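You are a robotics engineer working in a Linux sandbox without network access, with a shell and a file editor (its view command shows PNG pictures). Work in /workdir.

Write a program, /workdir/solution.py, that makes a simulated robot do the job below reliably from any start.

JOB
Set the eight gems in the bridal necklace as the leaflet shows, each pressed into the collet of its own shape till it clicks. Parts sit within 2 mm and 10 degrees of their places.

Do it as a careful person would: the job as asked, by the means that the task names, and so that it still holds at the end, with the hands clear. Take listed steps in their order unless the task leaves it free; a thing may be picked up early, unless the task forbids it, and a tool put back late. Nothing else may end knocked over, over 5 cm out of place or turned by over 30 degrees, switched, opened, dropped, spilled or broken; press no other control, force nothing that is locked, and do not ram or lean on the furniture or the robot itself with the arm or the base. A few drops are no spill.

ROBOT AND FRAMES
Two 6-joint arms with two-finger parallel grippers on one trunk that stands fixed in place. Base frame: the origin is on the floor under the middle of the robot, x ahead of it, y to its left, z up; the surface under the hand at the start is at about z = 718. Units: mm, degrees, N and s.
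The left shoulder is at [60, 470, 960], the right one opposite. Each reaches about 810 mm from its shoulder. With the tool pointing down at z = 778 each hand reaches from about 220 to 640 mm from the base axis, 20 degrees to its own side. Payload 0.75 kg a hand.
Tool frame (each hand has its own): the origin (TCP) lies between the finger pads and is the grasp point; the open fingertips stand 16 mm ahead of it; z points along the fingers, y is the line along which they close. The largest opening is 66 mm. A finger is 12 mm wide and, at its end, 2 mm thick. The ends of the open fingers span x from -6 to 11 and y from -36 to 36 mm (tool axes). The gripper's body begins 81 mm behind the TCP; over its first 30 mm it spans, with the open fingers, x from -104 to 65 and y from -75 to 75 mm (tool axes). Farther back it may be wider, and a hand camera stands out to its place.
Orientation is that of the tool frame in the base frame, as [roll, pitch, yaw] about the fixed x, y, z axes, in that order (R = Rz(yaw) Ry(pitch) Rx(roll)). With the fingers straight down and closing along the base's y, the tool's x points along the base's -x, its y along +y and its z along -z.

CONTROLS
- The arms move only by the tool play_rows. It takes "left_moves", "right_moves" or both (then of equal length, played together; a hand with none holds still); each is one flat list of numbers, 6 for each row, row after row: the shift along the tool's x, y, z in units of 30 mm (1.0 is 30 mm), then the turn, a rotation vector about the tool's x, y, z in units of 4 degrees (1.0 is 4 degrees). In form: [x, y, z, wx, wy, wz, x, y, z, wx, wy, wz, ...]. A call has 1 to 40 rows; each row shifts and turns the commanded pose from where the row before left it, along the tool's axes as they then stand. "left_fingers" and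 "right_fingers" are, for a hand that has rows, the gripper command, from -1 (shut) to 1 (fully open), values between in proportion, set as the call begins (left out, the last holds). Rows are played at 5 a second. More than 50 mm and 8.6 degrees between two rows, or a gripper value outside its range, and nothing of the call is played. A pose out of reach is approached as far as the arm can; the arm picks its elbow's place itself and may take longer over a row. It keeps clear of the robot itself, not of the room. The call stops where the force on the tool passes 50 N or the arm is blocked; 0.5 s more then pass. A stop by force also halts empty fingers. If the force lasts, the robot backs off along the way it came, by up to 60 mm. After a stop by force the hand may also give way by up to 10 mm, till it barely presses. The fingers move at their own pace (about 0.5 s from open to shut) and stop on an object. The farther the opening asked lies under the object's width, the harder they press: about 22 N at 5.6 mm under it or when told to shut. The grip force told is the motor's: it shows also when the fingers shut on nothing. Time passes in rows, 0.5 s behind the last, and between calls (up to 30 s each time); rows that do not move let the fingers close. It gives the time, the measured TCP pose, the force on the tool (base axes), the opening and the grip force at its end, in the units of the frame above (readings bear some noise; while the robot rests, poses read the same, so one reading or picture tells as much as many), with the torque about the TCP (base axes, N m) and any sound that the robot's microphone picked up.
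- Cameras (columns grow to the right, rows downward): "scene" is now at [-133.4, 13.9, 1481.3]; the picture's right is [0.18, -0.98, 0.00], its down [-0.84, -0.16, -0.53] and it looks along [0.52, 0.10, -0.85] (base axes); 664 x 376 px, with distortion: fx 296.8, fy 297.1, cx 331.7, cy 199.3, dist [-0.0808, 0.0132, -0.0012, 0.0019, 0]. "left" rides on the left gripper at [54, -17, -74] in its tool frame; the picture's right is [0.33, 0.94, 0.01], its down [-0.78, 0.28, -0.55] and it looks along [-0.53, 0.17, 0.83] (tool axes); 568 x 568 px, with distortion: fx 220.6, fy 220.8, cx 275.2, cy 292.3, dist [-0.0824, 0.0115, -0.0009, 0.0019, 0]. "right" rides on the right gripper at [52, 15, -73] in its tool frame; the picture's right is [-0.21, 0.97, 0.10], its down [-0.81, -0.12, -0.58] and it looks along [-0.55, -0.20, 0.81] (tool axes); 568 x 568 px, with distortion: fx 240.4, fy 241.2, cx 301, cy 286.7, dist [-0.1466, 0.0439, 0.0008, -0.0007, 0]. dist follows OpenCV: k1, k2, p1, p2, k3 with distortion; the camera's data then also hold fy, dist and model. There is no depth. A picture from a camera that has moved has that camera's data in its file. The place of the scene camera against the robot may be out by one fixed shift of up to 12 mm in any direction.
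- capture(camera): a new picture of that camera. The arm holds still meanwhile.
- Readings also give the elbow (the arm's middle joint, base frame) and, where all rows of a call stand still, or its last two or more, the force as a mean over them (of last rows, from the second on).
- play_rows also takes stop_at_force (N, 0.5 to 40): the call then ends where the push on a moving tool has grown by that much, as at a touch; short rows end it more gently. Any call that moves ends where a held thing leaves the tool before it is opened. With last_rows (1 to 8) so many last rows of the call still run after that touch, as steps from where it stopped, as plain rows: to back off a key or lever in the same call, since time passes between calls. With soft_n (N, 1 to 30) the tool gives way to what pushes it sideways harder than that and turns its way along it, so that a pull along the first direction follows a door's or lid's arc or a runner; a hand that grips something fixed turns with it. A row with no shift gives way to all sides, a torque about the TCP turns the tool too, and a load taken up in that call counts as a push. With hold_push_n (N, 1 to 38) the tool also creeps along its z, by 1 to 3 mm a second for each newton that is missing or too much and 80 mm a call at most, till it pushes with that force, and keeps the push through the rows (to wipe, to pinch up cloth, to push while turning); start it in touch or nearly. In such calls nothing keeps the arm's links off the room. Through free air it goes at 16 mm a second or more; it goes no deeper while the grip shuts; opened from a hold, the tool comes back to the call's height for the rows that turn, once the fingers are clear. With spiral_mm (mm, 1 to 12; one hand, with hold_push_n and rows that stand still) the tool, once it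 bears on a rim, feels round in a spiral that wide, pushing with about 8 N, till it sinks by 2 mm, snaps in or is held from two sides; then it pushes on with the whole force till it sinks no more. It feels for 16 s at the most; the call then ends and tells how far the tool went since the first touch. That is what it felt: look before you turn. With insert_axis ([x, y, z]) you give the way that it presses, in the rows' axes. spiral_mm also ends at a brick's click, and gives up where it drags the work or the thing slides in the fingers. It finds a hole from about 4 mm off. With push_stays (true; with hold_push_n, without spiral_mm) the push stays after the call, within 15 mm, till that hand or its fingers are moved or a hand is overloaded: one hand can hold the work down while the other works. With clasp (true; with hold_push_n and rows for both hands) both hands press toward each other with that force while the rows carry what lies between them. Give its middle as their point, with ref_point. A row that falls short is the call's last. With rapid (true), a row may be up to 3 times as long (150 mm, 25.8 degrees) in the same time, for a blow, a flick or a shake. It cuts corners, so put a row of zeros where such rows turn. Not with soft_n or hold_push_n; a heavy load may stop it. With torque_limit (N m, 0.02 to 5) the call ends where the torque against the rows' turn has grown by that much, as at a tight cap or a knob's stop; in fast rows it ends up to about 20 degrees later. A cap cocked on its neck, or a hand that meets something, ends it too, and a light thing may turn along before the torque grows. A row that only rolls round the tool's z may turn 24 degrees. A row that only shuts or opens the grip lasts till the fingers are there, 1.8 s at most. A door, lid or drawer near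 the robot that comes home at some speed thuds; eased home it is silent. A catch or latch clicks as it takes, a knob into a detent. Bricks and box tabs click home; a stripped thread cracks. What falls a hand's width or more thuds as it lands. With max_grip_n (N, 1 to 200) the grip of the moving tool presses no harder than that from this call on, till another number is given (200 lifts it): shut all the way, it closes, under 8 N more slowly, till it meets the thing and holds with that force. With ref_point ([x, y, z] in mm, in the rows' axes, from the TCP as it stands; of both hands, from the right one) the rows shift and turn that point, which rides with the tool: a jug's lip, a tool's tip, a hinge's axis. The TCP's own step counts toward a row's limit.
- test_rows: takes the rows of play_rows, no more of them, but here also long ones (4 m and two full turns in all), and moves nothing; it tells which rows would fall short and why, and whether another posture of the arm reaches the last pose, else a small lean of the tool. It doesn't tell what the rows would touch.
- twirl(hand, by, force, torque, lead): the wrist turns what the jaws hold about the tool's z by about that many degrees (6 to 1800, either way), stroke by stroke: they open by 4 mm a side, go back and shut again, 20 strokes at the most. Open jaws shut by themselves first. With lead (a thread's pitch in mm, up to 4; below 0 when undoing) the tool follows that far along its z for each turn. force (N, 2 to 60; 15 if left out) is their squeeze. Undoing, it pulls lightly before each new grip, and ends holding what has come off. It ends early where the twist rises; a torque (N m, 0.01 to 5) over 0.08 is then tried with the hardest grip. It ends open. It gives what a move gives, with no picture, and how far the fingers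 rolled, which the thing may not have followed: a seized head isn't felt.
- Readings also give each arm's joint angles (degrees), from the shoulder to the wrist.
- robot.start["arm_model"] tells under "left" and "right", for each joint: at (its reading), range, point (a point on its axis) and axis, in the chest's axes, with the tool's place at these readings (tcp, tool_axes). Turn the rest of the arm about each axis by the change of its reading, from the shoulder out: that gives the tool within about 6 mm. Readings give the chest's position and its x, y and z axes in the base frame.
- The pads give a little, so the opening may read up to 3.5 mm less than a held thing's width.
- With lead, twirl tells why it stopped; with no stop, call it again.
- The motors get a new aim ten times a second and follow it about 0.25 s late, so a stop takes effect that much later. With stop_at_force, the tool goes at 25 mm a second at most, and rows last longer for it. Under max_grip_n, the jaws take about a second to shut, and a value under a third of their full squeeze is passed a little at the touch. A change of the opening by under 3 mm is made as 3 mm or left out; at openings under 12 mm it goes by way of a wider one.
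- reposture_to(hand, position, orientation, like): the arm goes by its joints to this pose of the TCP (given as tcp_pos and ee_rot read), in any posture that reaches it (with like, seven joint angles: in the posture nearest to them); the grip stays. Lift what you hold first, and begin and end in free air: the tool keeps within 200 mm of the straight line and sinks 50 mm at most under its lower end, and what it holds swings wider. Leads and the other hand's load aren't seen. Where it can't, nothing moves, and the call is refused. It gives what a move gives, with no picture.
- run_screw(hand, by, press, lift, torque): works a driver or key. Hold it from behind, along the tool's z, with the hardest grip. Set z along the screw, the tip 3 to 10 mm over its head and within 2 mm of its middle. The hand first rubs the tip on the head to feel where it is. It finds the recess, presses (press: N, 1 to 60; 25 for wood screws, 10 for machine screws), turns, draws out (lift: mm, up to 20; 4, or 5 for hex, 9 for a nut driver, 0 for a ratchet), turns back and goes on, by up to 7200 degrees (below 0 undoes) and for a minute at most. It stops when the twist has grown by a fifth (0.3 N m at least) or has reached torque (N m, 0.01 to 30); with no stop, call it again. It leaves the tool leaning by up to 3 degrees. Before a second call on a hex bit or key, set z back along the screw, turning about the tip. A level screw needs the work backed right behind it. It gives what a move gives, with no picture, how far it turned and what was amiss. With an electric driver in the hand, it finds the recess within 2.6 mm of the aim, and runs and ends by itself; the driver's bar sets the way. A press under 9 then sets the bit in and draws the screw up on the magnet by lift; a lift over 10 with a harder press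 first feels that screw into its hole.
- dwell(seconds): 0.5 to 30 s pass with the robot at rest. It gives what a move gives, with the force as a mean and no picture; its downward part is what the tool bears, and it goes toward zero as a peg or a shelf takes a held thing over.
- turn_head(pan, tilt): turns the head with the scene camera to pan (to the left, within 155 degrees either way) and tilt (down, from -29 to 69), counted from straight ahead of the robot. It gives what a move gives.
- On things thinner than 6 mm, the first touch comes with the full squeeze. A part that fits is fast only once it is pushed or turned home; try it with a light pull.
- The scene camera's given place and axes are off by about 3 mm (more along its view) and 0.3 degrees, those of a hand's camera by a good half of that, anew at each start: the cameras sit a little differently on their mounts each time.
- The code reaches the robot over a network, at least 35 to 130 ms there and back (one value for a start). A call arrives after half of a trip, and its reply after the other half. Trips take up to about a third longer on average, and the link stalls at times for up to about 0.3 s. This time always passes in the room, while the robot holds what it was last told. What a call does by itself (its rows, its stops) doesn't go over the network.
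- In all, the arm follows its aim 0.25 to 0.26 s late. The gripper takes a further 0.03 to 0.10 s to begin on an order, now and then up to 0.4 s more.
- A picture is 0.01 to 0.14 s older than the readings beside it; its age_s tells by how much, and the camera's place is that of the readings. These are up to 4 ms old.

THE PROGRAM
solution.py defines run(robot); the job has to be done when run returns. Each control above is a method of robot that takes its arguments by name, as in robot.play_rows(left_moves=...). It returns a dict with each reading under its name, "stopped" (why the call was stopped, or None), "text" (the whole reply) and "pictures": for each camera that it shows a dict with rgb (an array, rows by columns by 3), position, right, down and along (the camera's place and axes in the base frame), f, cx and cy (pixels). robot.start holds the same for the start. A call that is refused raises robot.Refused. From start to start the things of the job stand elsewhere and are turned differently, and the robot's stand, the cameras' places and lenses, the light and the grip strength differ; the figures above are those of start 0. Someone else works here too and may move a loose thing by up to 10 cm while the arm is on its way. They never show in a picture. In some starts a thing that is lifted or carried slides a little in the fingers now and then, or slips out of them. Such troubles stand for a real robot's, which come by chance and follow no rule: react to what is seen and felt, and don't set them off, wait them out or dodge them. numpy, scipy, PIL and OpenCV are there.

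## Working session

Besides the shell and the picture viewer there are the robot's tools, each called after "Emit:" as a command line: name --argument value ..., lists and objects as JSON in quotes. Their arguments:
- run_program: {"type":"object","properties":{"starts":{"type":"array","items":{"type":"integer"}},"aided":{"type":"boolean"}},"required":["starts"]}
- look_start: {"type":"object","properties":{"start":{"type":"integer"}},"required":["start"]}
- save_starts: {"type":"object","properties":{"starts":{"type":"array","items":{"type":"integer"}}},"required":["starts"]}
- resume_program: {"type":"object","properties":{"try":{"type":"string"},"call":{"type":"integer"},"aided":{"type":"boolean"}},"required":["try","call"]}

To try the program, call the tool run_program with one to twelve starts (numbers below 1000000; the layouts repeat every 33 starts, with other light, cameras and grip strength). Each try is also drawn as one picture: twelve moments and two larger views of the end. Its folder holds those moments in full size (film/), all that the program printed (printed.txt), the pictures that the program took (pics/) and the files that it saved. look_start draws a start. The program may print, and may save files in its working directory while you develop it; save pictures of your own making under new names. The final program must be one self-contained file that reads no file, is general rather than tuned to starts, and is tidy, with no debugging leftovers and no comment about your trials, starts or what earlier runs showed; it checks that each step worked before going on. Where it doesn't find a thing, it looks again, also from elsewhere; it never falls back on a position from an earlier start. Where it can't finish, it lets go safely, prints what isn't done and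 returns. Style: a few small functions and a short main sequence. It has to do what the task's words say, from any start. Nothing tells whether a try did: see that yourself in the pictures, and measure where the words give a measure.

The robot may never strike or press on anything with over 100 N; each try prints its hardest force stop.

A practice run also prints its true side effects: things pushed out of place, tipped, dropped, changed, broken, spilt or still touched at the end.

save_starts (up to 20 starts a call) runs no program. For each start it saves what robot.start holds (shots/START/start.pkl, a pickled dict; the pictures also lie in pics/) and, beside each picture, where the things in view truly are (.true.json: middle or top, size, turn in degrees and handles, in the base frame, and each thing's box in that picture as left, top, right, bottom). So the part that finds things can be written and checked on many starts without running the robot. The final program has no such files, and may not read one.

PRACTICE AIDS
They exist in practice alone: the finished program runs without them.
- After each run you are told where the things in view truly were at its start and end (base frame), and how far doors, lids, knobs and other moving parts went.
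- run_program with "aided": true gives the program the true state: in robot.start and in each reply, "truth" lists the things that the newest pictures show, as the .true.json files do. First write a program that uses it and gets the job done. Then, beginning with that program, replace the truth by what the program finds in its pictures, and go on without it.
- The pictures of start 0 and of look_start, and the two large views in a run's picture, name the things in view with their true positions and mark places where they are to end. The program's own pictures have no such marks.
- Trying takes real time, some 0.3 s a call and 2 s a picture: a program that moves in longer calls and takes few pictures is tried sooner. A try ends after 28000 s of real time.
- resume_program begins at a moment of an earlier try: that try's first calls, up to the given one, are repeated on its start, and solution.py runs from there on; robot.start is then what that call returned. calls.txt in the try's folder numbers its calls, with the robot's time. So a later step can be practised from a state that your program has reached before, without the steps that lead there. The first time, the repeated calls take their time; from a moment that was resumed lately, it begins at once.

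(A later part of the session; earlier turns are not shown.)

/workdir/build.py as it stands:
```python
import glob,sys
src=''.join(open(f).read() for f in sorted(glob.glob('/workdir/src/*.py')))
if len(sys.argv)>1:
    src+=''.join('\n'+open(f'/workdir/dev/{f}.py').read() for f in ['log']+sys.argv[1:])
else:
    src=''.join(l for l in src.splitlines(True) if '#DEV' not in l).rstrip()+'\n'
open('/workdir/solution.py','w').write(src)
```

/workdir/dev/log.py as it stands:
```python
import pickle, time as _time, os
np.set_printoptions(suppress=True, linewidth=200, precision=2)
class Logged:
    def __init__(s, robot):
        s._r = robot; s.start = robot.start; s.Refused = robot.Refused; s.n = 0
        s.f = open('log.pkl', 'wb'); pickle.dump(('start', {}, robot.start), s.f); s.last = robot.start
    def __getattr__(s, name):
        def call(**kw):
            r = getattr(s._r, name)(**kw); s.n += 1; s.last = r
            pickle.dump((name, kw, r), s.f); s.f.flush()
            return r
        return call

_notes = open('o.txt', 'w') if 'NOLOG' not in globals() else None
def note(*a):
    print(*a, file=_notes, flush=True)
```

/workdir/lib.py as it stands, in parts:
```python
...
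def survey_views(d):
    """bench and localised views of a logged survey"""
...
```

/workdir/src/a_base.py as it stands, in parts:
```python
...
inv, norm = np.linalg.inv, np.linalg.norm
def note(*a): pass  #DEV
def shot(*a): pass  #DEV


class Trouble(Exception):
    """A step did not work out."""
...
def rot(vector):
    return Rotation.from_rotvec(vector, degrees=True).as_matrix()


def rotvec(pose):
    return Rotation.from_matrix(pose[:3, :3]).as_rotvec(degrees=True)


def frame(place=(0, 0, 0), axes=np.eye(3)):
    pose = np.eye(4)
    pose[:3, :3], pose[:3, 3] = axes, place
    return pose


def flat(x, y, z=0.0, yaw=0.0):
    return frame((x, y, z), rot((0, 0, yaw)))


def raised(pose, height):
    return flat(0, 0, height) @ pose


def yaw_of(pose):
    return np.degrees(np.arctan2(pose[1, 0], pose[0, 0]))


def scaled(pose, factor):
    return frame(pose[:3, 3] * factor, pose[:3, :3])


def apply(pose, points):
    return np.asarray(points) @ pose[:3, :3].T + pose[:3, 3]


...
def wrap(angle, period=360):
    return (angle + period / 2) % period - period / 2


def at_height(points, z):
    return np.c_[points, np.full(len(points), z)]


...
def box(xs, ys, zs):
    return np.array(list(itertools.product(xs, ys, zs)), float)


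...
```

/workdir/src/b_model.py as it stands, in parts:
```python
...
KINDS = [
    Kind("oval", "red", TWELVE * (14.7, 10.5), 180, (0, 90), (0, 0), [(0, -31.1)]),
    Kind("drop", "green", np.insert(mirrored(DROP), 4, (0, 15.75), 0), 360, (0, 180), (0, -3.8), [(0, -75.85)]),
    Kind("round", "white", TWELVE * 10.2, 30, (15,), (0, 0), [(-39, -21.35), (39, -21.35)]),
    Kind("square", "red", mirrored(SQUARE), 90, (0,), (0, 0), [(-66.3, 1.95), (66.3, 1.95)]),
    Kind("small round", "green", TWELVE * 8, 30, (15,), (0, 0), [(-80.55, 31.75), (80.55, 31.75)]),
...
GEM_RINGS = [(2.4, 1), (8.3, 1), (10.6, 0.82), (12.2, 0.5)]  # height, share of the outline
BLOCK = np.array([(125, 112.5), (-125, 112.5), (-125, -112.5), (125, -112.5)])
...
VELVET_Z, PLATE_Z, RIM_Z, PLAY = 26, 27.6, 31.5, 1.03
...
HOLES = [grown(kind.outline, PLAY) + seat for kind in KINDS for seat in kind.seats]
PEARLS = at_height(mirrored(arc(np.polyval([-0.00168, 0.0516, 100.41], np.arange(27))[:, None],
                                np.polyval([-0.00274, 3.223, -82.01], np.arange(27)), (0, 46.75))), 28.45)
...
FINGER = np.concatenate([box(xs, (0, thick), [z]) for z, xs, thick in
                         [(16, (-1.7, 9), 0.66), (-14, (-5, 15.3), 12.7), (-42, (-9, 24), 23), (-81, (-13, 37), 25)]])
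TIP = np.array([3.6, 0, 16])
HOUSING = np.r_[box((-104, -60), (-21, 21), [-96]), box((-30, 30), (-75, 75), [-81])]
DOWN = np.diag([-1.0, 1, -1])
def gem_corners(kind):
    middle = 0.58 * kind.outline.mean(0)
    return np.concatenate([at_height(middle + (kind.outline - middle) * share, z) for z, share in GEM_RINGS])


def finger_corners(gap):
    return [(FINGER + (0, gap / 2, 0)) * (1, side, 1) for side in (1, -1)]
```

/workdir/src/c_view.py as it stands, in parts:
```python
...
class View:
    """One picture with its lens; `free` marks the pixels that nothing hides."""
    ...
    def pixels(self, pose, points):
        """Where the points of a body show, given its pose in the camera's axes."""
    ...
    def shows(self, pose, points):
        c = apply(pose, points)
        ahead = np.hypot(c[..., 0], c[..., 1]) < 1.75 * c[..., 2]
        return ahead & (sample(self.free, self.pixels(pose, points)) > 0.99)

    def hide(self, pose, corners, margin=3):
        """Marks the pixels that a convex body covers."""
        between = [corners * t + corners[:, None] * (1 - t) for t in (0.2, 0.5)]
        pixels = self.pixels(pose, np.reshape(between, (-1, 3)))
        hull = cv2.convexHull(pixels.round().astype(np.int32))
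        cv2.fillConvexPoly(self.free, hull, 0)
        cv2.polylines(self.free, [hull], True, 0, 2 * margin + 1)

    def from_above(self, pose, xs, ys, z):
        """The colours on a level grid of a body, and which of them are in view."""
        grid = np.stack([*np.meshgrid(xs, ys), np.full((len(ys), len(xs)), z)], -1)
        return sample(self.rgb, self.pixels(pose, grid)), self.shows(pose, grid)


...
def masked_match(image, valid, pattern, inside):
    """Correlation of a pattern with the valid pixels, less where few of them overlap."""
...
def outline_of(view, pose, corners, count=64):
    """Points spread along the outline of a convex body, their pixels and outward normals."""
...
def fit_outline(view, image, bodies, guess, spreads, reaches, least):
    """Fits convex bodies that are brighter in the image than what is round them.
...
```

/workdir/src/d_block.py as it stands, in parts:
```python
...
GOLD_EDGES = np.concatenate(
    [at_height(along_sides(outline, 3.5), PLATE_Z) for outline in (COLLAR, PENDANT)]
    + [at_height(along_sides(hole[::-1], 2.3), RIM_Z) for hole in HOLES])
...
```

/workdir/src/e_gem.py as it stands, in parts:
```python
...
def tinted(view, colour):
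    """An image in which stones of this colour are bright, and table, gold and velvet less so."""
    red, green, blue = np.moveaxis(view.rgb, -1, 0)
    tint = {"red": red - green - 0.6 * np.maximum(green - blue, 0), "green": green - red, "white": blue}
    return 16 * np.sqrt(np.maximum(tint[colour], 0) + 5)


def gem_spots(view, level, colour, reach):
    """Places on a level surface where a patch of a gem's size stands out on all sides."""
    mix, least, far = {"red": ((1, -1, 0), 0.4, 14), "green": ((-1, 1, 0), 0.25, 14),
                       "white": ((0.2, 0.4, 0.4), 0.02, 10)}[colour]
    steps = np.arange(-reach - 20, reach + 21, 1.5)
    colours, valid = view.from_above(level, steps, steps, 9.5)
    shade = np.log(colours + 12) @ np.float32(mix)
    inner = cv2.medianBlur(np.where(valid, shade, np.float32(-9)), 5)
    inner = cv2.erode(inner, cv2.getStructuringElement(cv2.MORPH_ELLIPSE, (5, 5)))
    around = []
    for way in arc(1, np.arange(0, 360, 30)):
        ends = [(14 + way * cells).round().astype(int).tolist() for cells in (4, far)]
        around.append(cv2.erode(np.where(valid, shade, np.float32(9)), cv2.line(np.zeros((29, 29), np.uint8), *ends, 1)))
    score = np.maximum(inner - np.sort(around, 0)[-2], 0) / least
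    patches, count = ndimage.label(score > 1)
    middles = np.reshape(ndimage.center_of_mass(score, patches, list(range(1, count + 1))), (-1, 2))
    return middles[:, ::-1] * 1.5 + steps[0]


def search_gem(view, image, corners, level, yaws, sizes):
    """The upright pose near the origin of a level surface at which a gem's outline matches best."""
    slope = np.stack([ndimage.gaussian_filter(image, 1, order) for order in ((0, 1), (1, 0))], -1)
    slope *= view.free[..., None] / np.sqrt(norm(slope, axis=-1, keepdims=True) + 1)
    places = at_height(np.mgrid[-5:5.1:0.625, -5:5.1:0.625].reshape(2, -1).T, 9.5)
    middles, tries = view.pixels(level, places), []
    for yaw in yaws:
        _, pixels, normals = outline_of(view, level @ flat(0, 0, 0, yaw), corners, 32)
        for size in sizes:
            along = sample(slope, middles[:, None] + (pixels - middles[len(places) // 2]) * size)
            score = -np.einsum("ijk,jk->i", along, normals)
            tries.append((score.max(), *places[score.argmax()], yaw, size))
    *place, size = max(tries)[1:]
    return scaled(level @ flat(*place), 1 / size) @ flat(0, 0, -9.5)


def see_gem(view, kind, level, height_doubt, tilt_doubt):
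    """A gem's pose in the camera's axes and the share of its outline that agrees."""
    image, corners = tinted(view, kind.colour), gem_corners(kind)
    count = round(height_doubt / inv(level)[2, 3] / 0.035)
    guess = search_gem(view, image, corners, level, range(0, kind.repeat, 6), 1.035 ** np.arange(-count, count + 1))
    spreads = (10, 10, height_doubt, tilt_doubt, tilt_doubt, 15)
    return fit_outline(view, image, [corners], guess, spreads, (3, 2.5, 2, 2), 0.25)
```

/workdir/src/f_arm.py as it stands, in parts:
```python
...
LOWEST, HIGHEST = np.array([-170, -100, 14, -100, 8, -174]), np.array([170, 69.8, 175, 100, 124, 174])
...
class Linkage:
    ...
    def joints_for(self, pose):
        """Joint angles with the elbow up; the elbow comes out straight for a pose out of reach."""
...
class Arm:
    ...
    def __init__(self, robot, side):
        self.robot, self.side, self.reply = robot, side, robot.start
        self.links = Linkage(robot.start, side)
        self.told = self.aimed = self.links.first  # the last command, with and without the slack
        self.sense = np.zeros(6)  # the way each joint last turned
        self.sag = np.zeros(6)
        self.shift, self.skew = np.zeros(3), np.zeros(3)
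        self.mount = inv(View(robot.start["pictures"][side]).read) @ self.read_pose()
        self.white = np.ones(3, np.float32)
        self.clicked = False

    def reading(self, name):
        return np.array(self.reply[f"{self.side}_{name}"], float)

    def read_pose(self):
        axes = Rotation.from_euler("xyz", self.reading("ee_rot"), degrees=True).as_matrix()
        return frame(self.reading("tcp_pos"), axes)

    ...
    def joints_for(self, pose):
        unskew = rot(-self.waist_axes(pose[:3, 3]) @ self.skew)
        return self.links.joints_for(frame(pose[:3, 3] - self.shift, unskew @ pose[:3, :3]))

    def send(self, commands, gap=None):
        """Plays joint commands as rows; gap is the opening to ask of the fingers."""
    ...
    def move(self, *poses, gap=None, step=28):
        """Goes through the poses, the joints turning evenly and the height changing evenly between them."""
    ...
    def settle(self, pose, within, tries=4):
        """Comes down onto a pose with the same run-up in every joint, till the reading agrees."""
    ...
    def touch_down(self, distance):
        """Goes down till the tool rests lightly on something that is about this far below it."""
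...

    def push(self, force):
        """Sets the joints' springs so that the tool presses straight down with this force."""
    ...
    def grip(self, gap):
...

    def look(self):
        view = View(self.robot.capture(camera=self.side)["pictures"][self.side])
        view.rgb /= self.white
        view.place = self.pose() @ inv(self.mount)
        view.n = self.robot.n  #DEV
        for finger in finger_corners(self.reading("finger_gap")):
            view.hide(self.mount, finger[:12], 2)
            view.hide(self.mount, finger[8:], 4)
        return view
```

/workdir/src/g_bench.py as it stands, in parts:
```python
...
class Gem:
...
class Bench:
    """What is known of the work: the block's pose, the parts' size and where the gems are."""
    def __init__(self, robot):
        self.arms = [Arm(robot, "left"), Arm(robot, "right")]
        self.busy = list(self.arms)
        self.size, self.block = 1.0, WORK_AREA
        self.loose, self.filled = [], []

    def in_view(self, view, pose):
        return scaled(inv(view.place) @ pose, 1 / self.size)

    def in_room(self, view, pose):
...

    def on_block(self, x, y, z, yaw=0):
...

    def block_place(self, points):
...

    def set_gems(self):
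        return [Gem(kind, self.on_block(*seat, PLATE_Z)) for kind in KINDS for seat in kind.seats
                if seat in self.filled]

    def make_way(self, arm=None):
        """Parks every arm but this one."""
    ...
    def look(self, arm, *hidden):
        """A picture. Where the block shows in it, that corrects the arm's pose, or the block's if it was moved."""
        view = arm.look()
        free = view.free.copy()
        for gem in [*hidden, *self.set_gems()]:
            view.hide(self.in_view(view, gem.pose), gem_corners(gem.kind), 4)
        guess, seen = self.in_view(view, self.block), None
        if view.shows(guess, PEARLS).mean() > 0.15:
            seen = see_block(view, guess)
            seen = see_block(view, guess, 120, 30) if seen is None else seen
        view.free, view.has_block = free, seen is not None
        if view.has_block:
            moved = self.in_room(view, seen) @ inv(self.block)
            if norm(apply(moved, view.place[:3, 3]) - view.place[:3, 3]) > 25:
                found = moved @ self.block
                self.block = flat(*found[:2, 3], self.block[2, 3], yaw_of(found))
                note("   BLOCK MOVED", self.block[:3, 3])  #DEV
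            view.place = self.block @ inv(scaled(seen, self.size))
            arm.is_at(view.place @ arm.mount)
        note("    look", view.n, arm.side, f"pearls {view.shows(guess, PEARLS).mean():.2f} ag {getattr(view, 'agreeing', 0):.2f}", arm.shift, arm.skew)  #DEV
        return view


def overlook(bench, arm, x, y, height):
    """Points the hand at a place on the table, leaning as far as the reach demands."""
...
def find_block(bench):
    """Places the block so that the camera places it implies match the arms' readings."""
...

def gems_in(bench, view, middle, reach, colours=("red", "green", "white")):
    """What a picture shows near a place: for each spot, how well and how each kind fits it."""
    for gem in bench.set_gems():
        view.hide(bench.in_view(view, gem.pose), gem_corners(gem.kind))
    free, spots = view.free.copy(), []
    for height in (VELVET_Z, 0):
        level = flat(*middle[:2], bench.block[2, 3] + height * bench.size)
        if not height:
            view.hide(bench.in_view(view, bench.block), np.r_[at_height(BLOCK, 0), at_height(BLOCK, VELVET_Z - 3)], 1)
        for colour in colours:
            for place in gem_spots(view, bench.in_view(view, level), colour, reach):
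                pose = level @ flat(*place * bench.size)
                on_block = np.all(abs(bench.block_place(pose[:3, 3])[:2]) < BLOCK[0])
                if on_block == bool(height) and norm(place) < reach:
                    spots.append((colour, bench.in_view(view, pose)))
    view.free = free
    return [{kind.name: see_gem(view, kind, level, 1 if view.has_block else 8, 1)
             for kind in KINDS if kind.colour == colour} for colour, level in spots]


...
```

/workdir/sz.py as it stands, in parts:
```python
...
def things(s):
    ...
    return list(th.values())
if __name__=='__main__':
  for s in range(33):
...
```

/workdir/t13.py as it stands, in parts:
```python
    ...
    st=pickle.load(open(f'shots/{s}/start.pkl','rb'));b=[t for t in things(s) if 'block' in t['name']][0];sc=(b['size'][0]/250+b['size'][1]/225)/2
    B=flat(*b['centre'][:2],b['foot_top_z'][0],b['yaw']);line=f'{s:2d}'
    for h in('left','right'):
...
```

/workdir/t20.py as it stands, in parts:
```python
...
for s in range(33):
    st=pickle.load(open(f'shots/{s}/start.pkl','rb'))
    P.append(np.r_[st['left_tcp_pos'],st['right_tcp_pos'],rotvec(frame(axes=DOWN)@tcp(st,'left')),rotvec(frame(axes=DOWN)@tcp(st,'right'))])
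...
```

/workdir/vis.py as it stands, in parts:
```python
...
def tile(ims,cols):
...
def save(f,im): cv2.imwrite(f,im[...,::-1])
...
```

View /workdir/pics/m2.png

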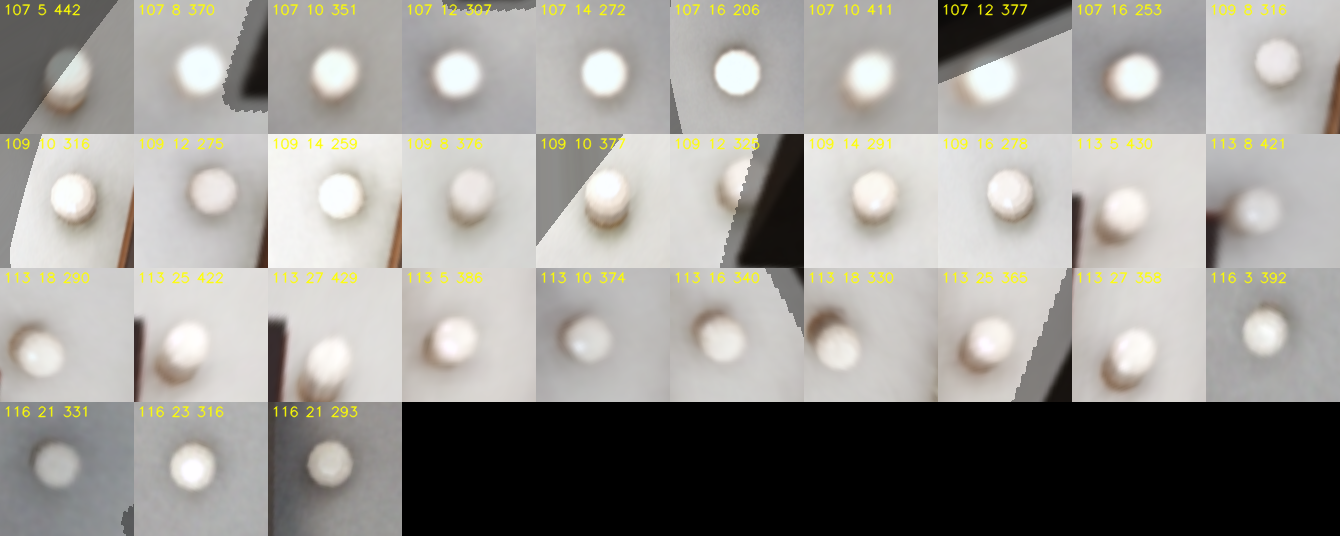

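```bash
cd /workdir && export OMP_NUM_THREADS=1 && python - <<'E'
s=open('src/e_gem.py').read()
a=s.index('def gem_spots');b=s.index('def search_gem')
s=s[:a]+'''def gem_likeness(view, level, colour, reach):
    """How much each 2 mm cell of a level surface looks like the middle of a gem, and which are in view."""
    mix = {"red": (0.6, -0.6, 0), "green": (-0.8, 0.8, 0), "white": (0.4, 0.8, 0.8)}[colour]
    steps = np.arange(-reach - 24, reach + 25, 2)
    colours, valid = view.from_above(level, steps, steps, 9.5)
    radius = np.hypot(*np.mgrid[-24:25:2, -24:25:2])
    pattern = np.interp(radius, (7, 11.5, 13, 20), (6, -2, -2, 0) if colour == "white" else (6, 2, 0, 0))
    likeness = masked_match(np.log(colours / 200 + 0.15) @ mix, valid, pattern, radius < 24)
    return likeness * valid[12:-12, 12:-12], valid[12:-12, 12:-12]


def peaks(score, least):
    """The places of a score grid's peaks, from its middle, the highest first."""
    cells = np.argwhere((score > least) & (score == ndimage.maximum_filter(score, 17)))
    return [2.0 * (cell[::-1] - len(score) // 2) for cell in sorted(cells, key=lambda cell: -score[tuple(cell)])]


'''+s[b:]
open('src/e_gem.py','w').write(s)
s=open('src/g_bench.py').read()
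a=s.index('def gems_in')
s=s[:a]+'''def likeness_on(bench, view, level, colour, reach):
    """Like gem_likeness, but of the table beside the block or of the block's top, as the level is."""
    free = view.free.copy()
    view.hide(bench.in_view(view, bench.block), np.r_[at_height(BLOCK, 0), at_height(BLOCK, VELVET_Z - 2)], 2)
    if bench.is_on_block(level):
        view.free = free - view.free
    for gem in bench.set_gems():
        view.hide(bench.in_view(view, gem.pose), gem_corners(gem.kind))
    result = gem_likeness(view, bench.in_view(view, level), colour, reach)
    view.free = free
    return result


def see_gem_near(bench, view, kind, level, reach, height_doubt):
    """The share of its outline that agrees and the pose of a gem that stands near the origin of a level."""
    places = peaks(likeness_on(bench, view, level, kind.colour, reach)[0], 0.2)[:2] + [np.zeros(2)]
    fits = [see_gem(view, kind, bench.in_view(view, level) @ flat(*place), height_doubt) for place in places]
    pose, agreeing = max(fits, key=lambda fit: fit[1])
    shot(view, kind, pose, f"{agreeing:.2f}")  #DEV
    return agreeing, bench.in_room(view, pose)


def gems_in(bench, views, colour):
    """The gems of one colour on which the views agree, the surest first."""
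    found = []
    for height, reach in ((0, 480), (VELVET_Z, 110)):
        level = bench.on_block(0, 0, height)
        grids = [likeness_on(bench, view, level, colour, reach) for view in views]
        votes = sum(ndimage.minimum_filter(valid, 7) * (ndimage.maximum_filter(score, 7) - 0.4) for score, valid in grids)
        votes = ndimage.gaussian_filter(votes, 1.5)
        for x, y in peaks(votes, 0.2):
            cell = int(y + reach) // 2, int(x + reach) // 2
            seen = [view for view, (score, valid) in zip(views, grids) if valid[cell]]
            sharp = [(view.focal[0] / norm(view.place[:3, 3] - bench.on_block(x, y, 0)[:3, 3])) ** 2 for view in seen]
            options = []
            for kind in (kind for kind in KINDS if kind.colour == colour):
                shares, poses = zip(*(see_gem_near(bench, view, kind, bench.on_block(x, y, height), 10, 1) for view in seen))
                best = poses[np.argmax(np.power(shares, 4) * sharp * [1 + 2 * view.has_block for view in seen])]
                options.append((np.average(shares, weights=sharp), Gem(kind, flat(*best[:2, 3], level[2, 3], yaw_of(best)))))
            agreeing, gem = max(options, key=lambda option: option[0])
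            gem.info = (votes[cell], agreeing, len(seen), height)  #DEV
            found += [(votes[cell] * agreeing, gem)] * (agreeing > 0.55)
    return [gem for _, gem in sorted(found, key=lambda entry: -entry[0])]


def survey(bench, turn=0):
    """Maps the loose gems from views round the block; each turn has other viewpoints."""
    views = []
    for arm, sign in zip(bench.arms, (1, -1)):
        for ahead in (50, 140, -40, -130):
            x, y = bench.block[:2, 3] + (ahead + (0, 30, -30)[turn % 3], sign * (160, 90, 240)[turn % 3])
            overlook(bench, arm, x, y, 210)
            views.append(bench.look(arm))
    gems = [gem for colour in ("red", "green", "white") for gem in gems_in(bench, views, colour)]
    bench.loose = [gem for kind in KINDS
                   for gem in [gem for gem in gems if gem.kind is kind][:len(bench.open_seats(kind))]]
    for gem in gems: note("  gem" if gem in bench.loose else "  extra", gem.kind.name, gem.pose[:3, 3].round(), round(yaw_of(gem.pose)), np.array(gem.info))  #DEV


'''
s=s.replace('''    def set_gems(self):''','''    def is_on_block(self, pose):
        return pose[2, 3] > self.block[2, 3] + 15

    def open_seats(self, kind):
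        return [seat for seat in kind.seats if seat not in self.filled]

    def set_gems(self):''').replace("* (agreeing > 0.55)","* int(agreeing > 0.55)")
open('src/g_bench.py','w').write(s)
s=open('src/e_gem.py').read()
s=s.replace('height_doubt, tilt_doubt):','height_doubt):').replace('tilt_doubt, tilt_doubt','1, 1')
open('src/e_gem.py','w').write(s)
E
cat > t22.py <<'E'
from lib import *
for d in sys.argv[1:]:
    b,V,T=survey_views(d);t0=time.time()
    G=[g for c in ("red","green","white") for g in gems_in(b,V[4:] if len(V)==12 else V,c)]
    out=[]
    for g in G:
        p=g.pose[:2,3];t=min(T,key=lambda t:norm(p-t['centre'][:2]));ok=norm(p-t['centre'][:2])<20
        out.append(f"{g.kind.name[:2]}{'' if ok and t['name'][:-4]==g.kind.name else ' FALSE'+str(p.round())} {g.info[0]:.2f} {g.info[1]:.2f} n{g.info[2]}"+(f" e{norm(p-t['centre'][:2]):.0f} y{wrap(yaw_of(g.pose)-t['yaw'],g.kind.repeat):.0f}" if ok else ''))
    print(d,round(time.time()-t0),' | '.join(out[:14]))
E
python t22.py 014_start113 014_start116 014_start107 014_start109
```

```text
014_start113 6 sq 1.98 0.95 n4 e5 y1 | sq 1.39 0.99 n3 e5 y-0 | ov 0.95 0.94 n2 e6 y-3 | ov FALSE[367. -43.] 0.23 0.56 n4 | sm 2.37 0.90 n6 e7 y3 | sm 1.01 0.98 n4 e5 y2 | dr 1.05 0.60 n3 e4 y0
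014_start116 4 ov 1.37 0.90 n3 e2 y4 | sq 0.84 0.98 n2 e6 y0 | sq 0.42 1.00 n1 e4 y1 | sq FALSE[461. -24.] 0.32 0.56 n3 | sm 2.78 0.94 n7 e4 y-8 | sm 1.51 0.98 n4 e4 y1 | dr 0.58 0.98 n2 e7 y1 | ro 1.02 0.68 n2 e4 y1 | ro 0.29 1.00 n1 e3 y3
014_start107 8 sq 2.16 0.97 n5 e1 y0 | ov 1.67 0.98 n5 e3 y1 | sq 1.49 0.99 n4 e7 y-2 | sq FALSE[ 950. -110.] 0.26 0.64 n5 | sq FALSE[942. -19.] 0.23 0.58 n1 | sm 2.67 0.80 n7 e2 y-7 | sm 1.84 0.65 n5 e6 y1 | dr 1.41 0.83 n4 e5 y3 | ro 2.32 0.87 n6 e3 y1 | ro 1.55 0.60 n4 e4 y-10 | ro FALSE[922. -33.] 0.26 0.83 n2 | ro FALSE[863.  50.] 0.27 0.75 n2 | ro FALSE[832. 167.] 0.33 0.56 n3 | ro FALSE[932. -67.] 0.21 0.75 n2
014_start109 5 ov 1.93 0.99 n4 e6 y-3 | sq 1.18 0.98 n3 e8 y6 | sq 1.08 0.90 n2 e5 y-0 | ov FALSE[832. -78.] 0.51 0.61 n2 | ov FALSE[801. -45.] 0.48 0.57 n2 | sm 2.36 0.98 n6 e7 y-2 | sm 2.04 1.00 n6 e8 y4 | dr 1.85 0.97 n4 e7 y-1 | ro 0.87 0.75 n5 e4 y-2 | ro 0.47 0.56 n4 e6 y1 | ro FALSE[773. 144.] 0.20 0.58 n1
```

```bash
cd /workdir && export OMP_NUM_THREADS=1 && python - <<'E'
s=open('src/e_gem.py').read()
a=s.index('    mix = {');b=s.index('def peaks')
s=s[:a]+'''    mix = {"red": (10, -10, 0), "green": (-12, 12, 0), "white": (16, 32, 32)}[colour]
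    steps = np.arange(-reach - 26, reach + 27, 2)
    colours, valid = view.from_above(level, steps, steps, 9.5)
    shade, radius = np.log(colours / 200 + 0.15) @ mix, np.hypot(*np.mgrid[-26:27:2, -26:27:2])

    def mean(image, inner, outer):
        ring = np.float32((radius >= inner) & (radius < outer))
        total, count = (cv2.matchTemplate(np.float32(valid * part), ring, cv2.TM_CCORR) for part in (image, 1))
        return total / np.maximum(count, 1)

    contrast = np.maximum(mean(shade, 0, 7.5) - mean(shade, 10, 15), 0)
    clutter = 1 + abs(mean(shade ** 2, 18, 26) - mean(shade, 18, 26) ** 2)
    valid = ndimage.minimum_filter(valid, 7)[13:-13, 13:-13]
    return valid * contrast ** 2 / (contrast ** 2 + 6 * clutter), valid


'''+s[b:]
open('src/e_gem.py','w').write(s)
s=open('src/g_bench.py').read()
s=s.replace("int(agreeing > 0.55)","int(agreeing > 0.4)").replace("ndimage.minimum_filter(valid, 7) * (ndimage.maximum_filter(score, 7) - 0.4)","valid * (ndimage.maximum_filter(score, 7) - 0.35)").replace("peaks(votes, 0.2)","peaks(votes, 0.3)")
open('src/g_bench.py','w').write(s)
E
sed -i 's/out\[:14\]/o for o in out if "FALSE" in o or o[:2]=="ro")[:700],sum("FALSE" not in o for o in out/' t22.py; python t22.py 014_start113 014_start116 014_start107 014_start109
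```

```text
014_start113 4 ro 1.55 0.48 n4 e3 y0 | ro 0.43 0.50 n3 e3 y-6 8
014_start116 3 ro 1.22 0.70 n2 e4 y1 7
014_start107 5 ro 2.88 0.87 n5 e3 y1 | ro 2.18 0.63 n4 e4 y9 8
014_start109 4 sq FALSE[802. -48.] 0.40 0.55 n2 | ro 1.50 0.76 n4 e4 y-2 | ro 1.87 0.56 n4 e6 y1 8
```

```bash
cd /workdir && export OMP_NUM_THREADS=1 && python - <<'E'
s=open('src/g_bench.py').read()
a=s.index('            found += [(votes[cell]')
s=s[:a]+'''            found.append((votes[cell] * agreeing, gem))
    return sorted(found, key=lambda entry: -entry[0])


def survey(bench):
    """Maps the loose gems from views round the block, and from further ones while any is in doubt."""
    views = []
    for shift, aside in ((0, 160), (45, 80), (-45, 230)):
        for arm, sign in zip(bench.arms, (1, -1)):
            for ahead in (50, 140, -50, -150):
                overlook(bench, arm, *bench.block[:2, 3] + (ahead + shift, sign * aside), 210)
                views.append(bench.look(arm))
        found = [entry for colour in ("red", "green", "white") for entry in gems_in(bench, views, colour)]
        for sure, gem in found: note("  gem", gem.kind.name, gem.pose[:3, 3].round(), round(yaw_of(gem.pose)), np.array(gem.info))  #DEV
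        found = [entry for kind in KINDS
                 for entry in [entry for entry in found if entry[1].kind is kind][:len(bench.open_seats(kind))]]
        bench.loose = [gem for sureness, gem in found if sureness > 0.4]
        if len(bench.loose) + len(bench.filled) == len(HOLES):
            return


'''
s=s.replace('"""The gems of one colour on which the views agree, the surest first."""','"""The gems of one colour that the views show, each with a measure of sureness, the surest first."""')
open('src/g_bench.py','w').write(s)
s=open('src/f_arm.py').read()
s=s.replace('''        view.n = self.robot.n  #DEV
''','''        view.n = self.robot.n  #DEV
        self.view = view
''').replace('''        self.mount = inv(View(robot.start["pictures"][side]).read) @ self.read_pose()
''','''        self.view = View(robot.start["pictures"][side])
        self.mount = inv(self.view.read) @ self.read_pose()
''')
open('src/f_arm.py','w').write(s)
E
cat > src/h_plan.py <<'E'
# ---------------------------------------------------------------- planning

# A hold is a way to have a gem in the hand: across which of its directions, and how the hand leans.
Hold = namedtuple("Hold", "arm grip lean")
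# A goal is where a hold puts the gem: in a collet, or (seat None) on the velvet to be taken anew.
Goal = namedtuple("Goal", "cost place seat")

LEANS = (-40, -34, -28, -21, -14, -7, 0, 10, 20, 28, 34, 40)
RESTS = [(0, 45), (-60, -80), (60, -80), (-92, -62), (92, -62)]  # bare velvet
REGRIP_COST = 3
CARRY = 58  # height of the fingertips over the table on their way


def grasp_of(bench, kind, grip, lean):
    """The tool's pose in the axes of the gem that it holds."""
    tilt = np.sin(np.radians(lean))
    return (flat(*np.multiply(kind.waist, bench.size), 4.5 + 1.5 * abs(tilt), grip - 90)
            @ frame((-5 * tilt, 0, 0), rot((0, lean, 0)) @ DOWN) @ frame(-TIP))


def width_of(bench, kind, grasp):
    return np.ptp(kind.outline @ grasp[:2, 1]) * bench.size


def clearance(bench, tool, gap, others):
    """How far the hand stays from the other gems, the block, the table and what stands behind the work."""
    fingers = [np.linspace(finger[:-4], finger[4:], 7).reshape(-1, 3) for finger in finger_corners(gap)]
    camera = box((45, 75), (-35, 35), [-68])
    points = apply(tool, np.concatenate([*fingers, HOUSING, camera]))
    heights = points[:, 2] - bench.block[2, 3]
    gaps = [heights[-12:].min() - (45 if bench.is_on_block(tool @ frame(TIP)) else 8)]
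    if not bench.is_on_block(tool @ frame(TIP)):
        outside = abs(bench.block_place(points)) - (*BLOCK[0], VELVET_Z)
        outside[-12:] -= (10, 10, 14)
        gaps.append(outside.max(1).min())
    for gem in others:
        near = apply(inv(gem.pose), points)
        gaps.append(np.maximum(norm(near[:, :2], axis=1) - norm(gem.kind.outline, axis=1).max(), near[:, 2] - 12).min())
    back = max(apply(tool, TIP)[0] + 35, bench.block[0, 3] + 125)
    return min(*gaps, (back + 0.5 * heights - points[:, 0]).min() / 3 + 6)


def strain(bench, arm, tool, gap, others):
    """The cost of working at a pose: near the joints' ends, in a tight place, or blind to the necklace."""
    cost = 0
    for pose in (tool, raised(tool, bench.block[2, 3] + CARRY - apply(tool, TIP)[2])):
        joints = arm.joints_for(pose)
        spare = np.minimum(joints - LOWEST, HIGHEST - joints) / (20, 9, 25, 60, 30, 25)
        if spare.min() < 0.08:
            return np.inf
        cost += 4 * (np.maximum(1 - spare, 0) ** 2).sum() + joints[1] / 300
    room = clearance(bench, tool, gap, others)
    if room < -1:
        return np.inf
    if bench.is_on_block(tool @ frame(TIP)):
        shown = arm.view.shows(scaled(arm.mount @ inv(tool) @ bench.block, 1 / bench.size), GOLD_EDGES[::4, [0, 1, 4]])
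        cost += 40 * max(0.5 - shown.mean(), 0) ** 2
    return cost + 0.12 * max(7 - room, 0) ** 2


def best_turn(bench, kind, hold, pose, others):
    """The least cost of a hold on a gem at a pose, and the turn by the gem's symmetry that gives it."""
    grasp = grasp_of(bench, kind, hold.grip, hold.lean)
    gap = width_of(bench, kind, grasp) + 9
    awkward = (hold.lean / (30 if hold.lean > 0 else 22)) ** 2 + gap / 50
    return min((awkward + strain(bench, hold.arm, pose @ flat(0, 0, 0, turn) @ grasp, gap, others), turn)
               for turn in range(0, 360, kind.repeat))


def plan(bench, gem, by_way_of_velvet=False):
    """The cheapest way to take a gem toward a collet: its cost, the hold, the turn to take it at, the goal."""
    kind, others = gem.kind, [other for other in bench.loose + bench.set_gems() if other is not gem]
    holds = [Hold(*hold) for hold in itertools.product(bench.arms, kind.grips, LEANS)]

    def costs(pose):
        near = [other for other in others if norm(other.pose[:2, 3] - pose[:2, 3]) < 110]
        return [best_turn(bench, kind, hold, pose, near) for hold in holds]

    def improved(goals, table, place, seat, onward):
        *place, yaw = place
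        return [min(goal, Goal(cost + onward, (*place, yaw + turn), seat), key=lambda goal: goal.cost)
                for goal, (cost, turn) in zip(goals, table)]

    def cheapest(table, goals):
        return min(((cost + goal.cost, hold, turn, goal) for hold, (cost, turn), goal in zip(holds, table, goals)),
                   key=lambda way: way[0])

    taking = costs(gem.pose)
    goals = nowhere = [Goal(np.inf, None, None)] * len(holds)
    for seat in bench.open_seats(kind):
        goals = improved(goals, costs(bench.on_block(*seat, PLATE_Z)), (*seat, PLATE_Z, 0), seat, 0)
    if by_way_of_velvet or cheapest(taking, goals)[0] > REGRIP_COST:
        rests = {(*rest, VELVET_Z, yaw): costs(bench.on_block(*rest, VELVET_Z, yaw))
                 for rest in RESTS for yaw in range(0, kind.repeat, 30)}
        for last in (False, True):
            onward = {place: REGRIP_COST + cheapest(table, goals)[0] for place, table in rests.items()}
            goals = nowhere if last and by_way_of_velvet else goals
            for place, table in rests.items():
                goals = improved(goals, table, place, None, onward[place])
    return cheapest(taking, goals)


E
cat > t24.py <<'E'
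from lib import *
from sz import things
class Fake:
    def __init__(s,st): s.start=st
def bench_of(s):
    st=pickle.load(open(f'shots/{s}/start.pkl','rb'));b=Bench(Fake(st));T=things(s);B=[t for t in T if 'block' in t['name']][0]
    b.size=(B['size'][0]/250+B['size'][1]/225)/2;z=B['foot_top_z'][0];b.block=flat(*B['centre'][:2],z,B['yaw'])
    b.loose=[Gem(k,flat(*t['centre'][:2],z,t['yaw'])) for k in KINDS for t in T if t['name']==k.name+' gem']
    for a in b.arms:
        for f in finger_corners(25): a.view.hide(a.mount,f)
    return b
if __name__=='__main__':
  for s in map(int,sys.argv[1:]):
    b=bench_of(s);out=[];t=time.time()
    for k in KINDS:
        for i in range(8):
            G=[g for g in b.loose if g.kind is k]
            if not G: break
            g=G[0];c,h,turn,goal=plan(b,g)
            out.append(f"{k.name[:2]}{h.arm.side[0].upper()}{h.lean or ''}"+(f":{c:.0f}" if c>4.5 else '')+('' if goal.seat else '>'))
            if c==np.inf: b.loose.remove(g)
            elif goal.seat: b.filled.append(goal.seat);b.loose.remove(g)
            else: g.pose=b.on_block(*goal.place)
    print(s,f'{time.time()-t:.0f}s',' '.join(out).replace('> ','>'))
E
(python t24.py $(seq 0 16) > o1.txt & python t24.py $(seq 17 32) > o2.txt; wait; cat o1.txt o2.txt)
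```

```text
0 2s ovL drR10 roL roL-7 sqR sqL28 smR smR:6>smL
1 3s ovR20:8>ovL drL roL roR40:6 sqL28 sqL smL
2 3s ovR drL20 roR-7 roR sqL-21 sqL:6>sqR smL smL:6>smR
3 4s ovL34:13>ovR drL-40:inf>roR roR sqR sqL-14 smR-7 smL10:7>smR
4 3s ovL10 drL10:7 roL roL-40:inf sqR20 sqL10 smR20
5 2s ovL10 drL20:5 roR roL10 sqR20 sqR smR-7 smL
6 2s ovR20 roR10 roR28 sqR10 sqL smL smL28:7
7 3s ovL28:5 drR roR roR10 sqL20 sqL10:7>sqR smR-7 smL28
8 4s ovR20 drL-21:12>drR20 roR20 roR-28:5 sqR20 sqL34:8 smL34:6
9 4s ovL28:5 drL:7>drR roL-14 roL34:5 sqR10 sqR smR10 smL
10 4s ovL28 drL:7>drR-7 roR roR10 sqL10 sqL-40:inf>smR28 smR34:7
11 3s ovL20:8>ovR drR roL28 roR10 sqR sqR smR28 smR
12 2s ovL10 drR roL20 roR sqR10 sqR28:5 smL smR
13 4s ovL20 drL10 roR10 roR-21 sqR10 sqL20 smR20 smR:10>smL28:6
14 3s ovL20 drL-40:inf>roR20 roR34:12 sqR sqL10 smR smL10
15 3s ovL10 drR:7>drL roL28:5 roL sqR10 sqL smL smL-21
16 2s ovL28 drR10 sqL20 sqR-28:8 smR smL20
17 2s ovL drR10 roL10 roL10 sqR-7 sqL10 smR20 smR28
18 4s ovR20 drL roR20 roR-28:6 sqR20 smL smL40:9
19 3s ovR10 drL28:10>drR roL28 roR10 sqL34:5 sqR smR smR-7
20 2s ovR drL-7 roL roL-14 sqR smR smR20
21 1s ovL-7 drL roR10 sqR-7 sqL smR
22 3s ovL20 drL10 roL10 roR10 sqR sqR smR20 smL20
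23 2s ovL drL10 roL roR20 sqR-21 sqL34:5 smL20 smL
24 3s ovR-7 drR roR20 roL20 sqL20 sqL-7:7>sqR smR10 smR-7
25 2s ovR-7 drL roR roL sqR sqR28:5 smL smL28:6
26 5s ovR-14 drL-7:5 roL20 roL28 sqR10 sqL28:7 smR smR:12>smL34:8
27 1s ovR drL10 roL10 roR sqL10 sqR smR-7 smL10
28 2s ovL drL10 roL-7 roR10 sqR10 sqL10 smR10 smR28:5
29 3s ovL drL roL10 roR20 sqR20 sqR:7>sqL smL-7 smR34:8
30 3s ovR10 drL10:7 roL10 roR sqR sqL smR smL
31 4s ovL20 drR10 roL10 roR10 sqL20 sqL:7>sqR smR smR28
32 5s ovR-7 drL10:9>drR roR roR sqR sqL10:7>sqR-7 smL-7 smL10:7>smR10
```

```bash
cd /workdir && export OMP_NUM_THREADS=1 && cat > src/i_work.py <<'E'
# ---------------------------------------------------------------- the work

def tip_height(arm):
    return apply(arm.pose(), np.concatenate(finger_corners(arm.reading("finger_gap"))))[:, 2].min()


def lifted(bench, pose):
    return raised(pose, max(bench.block[2, 3] + CARRY - apply(pose, TIP)[2], 0))


def hover(bench, arm, pose, gap=None):
    """Rises and goes to the carrying height over a pose; a parked arm comes from above."""
    parked = arm not in bench.busy
    bench.make_way(arm)
    here, there = lifted(bench, arm.pose()), lifted(bench, pose)
    arm.move(here, *[raised(there, 30)] * parked, there, gap=gap)


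def measure_size(bench):
    """Finds the parts' exact size from how far the velvet looks while the fingertips rest on it."""
    ways = [(arm, bench.on_block(*rest, VELVET_Z, yaw) @ frame(axes=DOWN) @ frame(-TIP))
            for arm in bench.arms for rest in RESTS for yaw in range(0, 360, 30)]
    ways = [(arm, pose @ frame(TIP, rot((0, lean, 0))) @ frame(-TIP), abs(lean) / 20)
            for arm, pose in ways for lean in LEANS]
    arm, pose, _ = min(ways, key=lambda way: strain(bench, way[0], way[1], 0, bench.loose) + way[2])
    hover(bench, arm, pose, gap=0)
    bench.look(arm)
    arm.move(raised(pose, 6))
    arm.touch_down(tip_height(arm) - apply(pose, TIP)[2])
    view = bench.look(arm)
    ratio = (view.place[2, 3] - tip_height(arm)) / (view.place[2, 3] - apply(pose, TIP)[2])
    note("size", arm.side, bench.size, bench.size * ratio, arm.reading("force"))  #DEV
    if not view.has_block or abs(ratio - 1) > 0.06:
        raise Trouble("could not measure the necklace")
    bench.size *= ratio
    hover(bench, arm, pose)


def find_again(bench, arm, gem, reach, height_doubt):
    """Corrects a loose gem's pose from a new picture."""
    view = bench.look(arm, *bench.loose)
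    doubt = min(height_doubt, 0.5) if view.has_block and bench.is_on_block(gem.pose) else height_doubt
    agreeing, pose = see_gem_near(bench, view, gem.kind, gem.pose, reach, doubt)
    turn = wrap(yaw_of(pose) - yaw_of(gem.pose), gem.kind.repeat)
    note("    found", f"{agreeing:.2f}", pose[:3, 3] - gem.pose[:3, 3], round(turn, 1))  #DEV
    if agreeing < 0.5:
        raise Trouble(f"the {gem.kind.name} gem is not where it was")
    gem.pose = flat(*pose[:2, 3], gem.pose[2, 3], yaw_of(gem.pose) + turn)


def approach(bench, gem, by_way_of_velvet):
    """Brings an open hand over a gem; gives the arm, its grasp and where that takes the gem."""
    last = None
    for _ in range(5):
        cost, hold, turn, goal = plan(bench, gem, by_way_of_velvet)
        if cost == np.inf:
            raise Trouble(f"there is no way to take the {gem.kind.name} gem")
        note("  plan", gem.kind.name, round(cost, 1), hold.arm.side, hold.grip, hold.lean, turn, goal.place)  #DEV
        gem.pose, grasp = gem.pose @ flat(0, 0, 0, turn), grasp_of(bench, gem.kind, hold.grip, hold.lean)
        if (hold, turn) == (last, 0):
            break
        hover(bench, hold.arm, gem.pose @ grasp, width_of(bench, gem.kind, grasp) + 10)
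        before, last = gem.pose, hold
        find_again(bench, hold.arm, gem, 24, 3)
        change = inv(before) @ gem.pose
        if norm(change[:3, 3]) < 10 and abs(yaw_of(change)) < 8:
            break
    return hold.arm, grasp, goal


def see_held(bench, arm, gem, grasp, spreads):
    """Looks at the gem between the fingers; updates its pose and gives the grasp as it is now."""
    if arm.reading("finger_gap") < 8:
        raise Trouble(f"the {gem.kind.name} gem is not in the hand")
    gem.pose = arm.pose() @ inv(grasp)
    view = bench.look(arm, *bench.loose)
    image, corners = tinted(view, gem.kind.colour), [gem_corners(gem.kind)]
    guess = scaled(arm.mount @ inv(grasp), 1 / bench.size)
    pose, agreeing = fit_outline(view, image, corners, guess, spreads, (6, 4, 3, 2, 2), 0.25)
    slid, better = fit_outline(view, image, corners, guess, (8, 8, 8, 15, 15, 8), (14, 10, 6, 4, 3, 2, 2), 0.25)
    d, e = (inv(guess) @ p for p in (pose, slid))  #DEV
    note("    held", f"{agreeing:.2f}", d[:3, 3], rotvec(d).round(1), f"free {better:.2f}", e[:3, 3], rotvec(e).round(1), arm.reading("finger_gap"))  #DEV
    if better > agreeing + 0.2:
        pose = slid
    shot(view, gem.kind, pose, f"{agreeing:.2f}")  #DEV
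    gem.pose = bench.in_room(view, pose)
    return inv(gem.pose) @ arm.pose()


def pick(bench, arm, gem, grasp):
    """Takes the gem that the hand hovers over; gives the grasp as it came out."""
    note("  pick", arm.robot.n)  #DEV
    arm.move(raised(gem.pose @ grasp, 16), step=15)
    find_again(bench, arm, gem, 10, 3)
    if not bench.is_on_block(gem.pose):
        arm.settle(raised(gem.pose @ grasp, 10), 2, tries=2)
        arm.touch_down(tip_height(arm) - gem.pose[2, 3])
        note("    touch", round(gem.pose[2, 3] - tip_height(arm), 1), arm.reading("force"))  #DEV
        error = gem.pose[2, 3] - tip_height(arm)
        if abs(error) > 7:
            raise Trouble("the fingers did not come down beside the gem")
        arm.shift[2] += error
        bench.trust_touch = True
        find_again(bench, arm, gem, 6, 0.3)
    arm.settle(gem.pose @ grasp, 0.9)
    arm.grip(0)
    width = width_of(bench, gem.kind, grasp)
    note("    grip", arm.reading("finger_gap"), round(width, 1))  #DEV
    if abs(arm.reading("finger_gap") + 1.3 - width) > 3:
        raise Trouble(f"the fingers did not shut on the {gem.kind.name} gem")
    return see_held(bench, arm, gem, inv(gem.pose) @ arm.pose(), (4, 4, 0.3, 1, 1, 10))


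def let_go(bench, arm):
    arm.grip(arm.reading("finger_gap") + 8)
    arm.move(raised(arm.pose(), 6), raised(arm.pose(), 18), step=8)


def lower(bench, arm, gem, grasp, place, top):
    """Lowers the held gem toward a place till it bears, aiming from just over the top; gives the grasp."""
    for height, within in ((6, 1.5), (2, 0.6)):
        grasp = see_held(bench, arm, gem, grasp, (1.5, 1.5, 0.3, 1, 1, 4))
        arm.settle(raised(place @ grasp, top + height), within)
    arm.touch_down(top + 2)
    grasp = see_held(bench, arm, gem, grasp, (1.5, 1.5, 0.3, 1, 1, 4))
    d = inv(place) @ gem.pose  #DEV
    note("   down", arm.robot.n, d[:3, 3], rotvec(d).round(1), arm.reading("force"))  #DEV
    return grasp


def press(arm, most):
    """Presses down harder and harder; tells whether the gem has clicked home."""
    for force in np.minimum(np.arange(12, most + 12, 6), most):
        if not arm.clicked:
            arm.push(force)
            note("    push", force, arm.reading("force"), arm.pose()[:3, 3], arm.clicked)  #DEV
    return arm.clicked


def press_with_tips(bench, arm, gem):
    tool = arm.pose()
    tips = apply(tool, FINGER[:4])
    lowest = np.average(tips, 0, np.exp(2 * (tips[:, 2].min() - tips[:, 2])))
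    top = apply(gem.pose, np.multiply((*gem.kind.waist, GEM_RINGS[-1][0]), bench.size))
    bench.look(arm, gem)
    arm.grip(0)
    arm.settle(raised(frame(top - lowest) @ tool, 2), 1)
    arm.touch_down(2)
    note("    top", round(tip_height(arm) - top[2], 1))  #DEV
    return press(arm, 42)


def seat_gem(bench, arm, gem, grasp, place):
    """Puts the held gem into the collet that it hovers over and presses it till it clicks."""
    depth, arm.clicked = (RIM_Z - PLATE_Z) * bench.size, False
    for _ in range(6):
        grasp = lower(bench, arm, gem, grasp, place, depth)
        if arm.clicked or gem.pose[2, 3] < place[2, 3] + depth - 1.4:
            break
    else:
        raise Trouble(f"the {gem.kind.name} gem does not go into its collet")
    touching = arm.told, arm.aimed
    press(arm, 36)
    arm.send([touching[0]] * 2)
    arm.aimed = touching[1]
    see_held(bench, arm, gem, grasp, (1.5, 1.5, 0.3, 1, 1, 4))  #DEV
    let_go(bench, arm)
    if not arm.clicked and not press_with_tips(bench, arm, gem):
        raise Trouble(f"the {gem.kind.name} gem did not click")
    arm.move(lifted(bench, arm.pose()))


def move_gem(bench, kind):
    """Takes a gem of this kind to a collet, or to the velvet for another hold."""
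    gems = [gem for gem in bench.loose if gem.kind is kind]
    if not gems:
        raise Trouble(f"no {kind.name} gem is to be seen")
    gem = max(gems, key=lambda gem: gem.pose[2, 3])
    arm, grasp, goal = approach(bench, gem, False)
    grasp = pick(bench, arm, gem, grasp)
    bench.trust_touch = False
    hover(bench, arm, bench.on_block(*goal.place) @ grasp)
    if goal.seat:
        seat_gem(bench, arm, gem, grasp, bench.on_block(*goal.place))
        bench.loose.remove(gem)
        bench.filled.append(goal.seat)
        note("SET", kind.name, arm.robot.n, arm.reply["time"])  #DEV
    else:
        lower(bench, arm, gem, grasp, bench.on_block(*goal.place), 0)
        let_go(bench, arm)
        gem.pose = bench.on_block(*goal.place)


def run(robot):
    robot = Logged(robot)  #DEV
    bench = Bench(robot)
    find_block(bench)
    survey(bench)
    measure_size(bench)
    for kind in KINDS:
        while bench.open_seats(kind):
            move_gem(bench, kind)
    bench.make_way()
E
python - <<'E'
s=open('src/g_bench.py').read()
s=s.replace("        if view.shows(guess, PEARLS).mean() > 0.15:","        if view.shows(guess, PEARLS).mean() > 0.15 and not self.trust_touch:").replace("        self.loose, self.filled = [], []\n","        self.loose, self.filled = [], []\n        self.trust_touch = False\n")
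open('src/g_bench.py','w').write(s)
E
cat >> dev/log.py <<'E'
_shots = []
def shot(v, kind, P, text, r=42, z=2.4):
    if norm(P[:3, 3]) > 190: return
    r = 19 * v.focal[0] / P[2, 3]; z = 100 / r
    c = v.pixels(P, np.array([[0, 0, 6.]]))[0]
    im = cv2.warpAffine(np.clip(v.rgb, 0, 255).astype(np.uint8), np.array([[1/z, 0, c[0]-r], [0, 1/z, c[1]-r]]), (200, 200), flags=cv2.INTER_CUBIC | cv2.WARP_INVERSE_MAP)
    for p in (outline_of(v, P, gem_corners(kind), 30)[1] - c + r) * z: cv2.circle(im, tuple((p * 16).round().astype(int).tolist()), 10, (0, 0, 255), -1, cv2.LINE_AA, 4)
    im = im[::-1, ::-1].copy(); cv2.putText(im, f'{v.n} {text}', (3, 14), 0, .45, (255, 255, 0), 1, cv2.LINE_AA)
    with open('shots.pkl', 'ab') as f: pickle.dump((v.n, im), f)
_run = run
def run(robot):
    import traceback
    try: _run(robot)
    except Exception as e:
        note(traceback.format_exc()); print('EXC', repr(e)[:150])
E
cat > sh.py <<'E'
import sys,pickle,glob
from vis import *
f=open(glob.glob(f'runs/*{sys.argv[1]}/shots.pkl')[0],'rb');a,b=map(int,sys.argv[2:4]);L=[]
while True:
    try: n,im=pickle.load(f)
    except Exception: break
    if a<=n<=b: L.append(im)
save('pics/m1.png',tile(L[:32],8))
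E
touch dev/none.py; python build.py none
```

```text
(no output)
```

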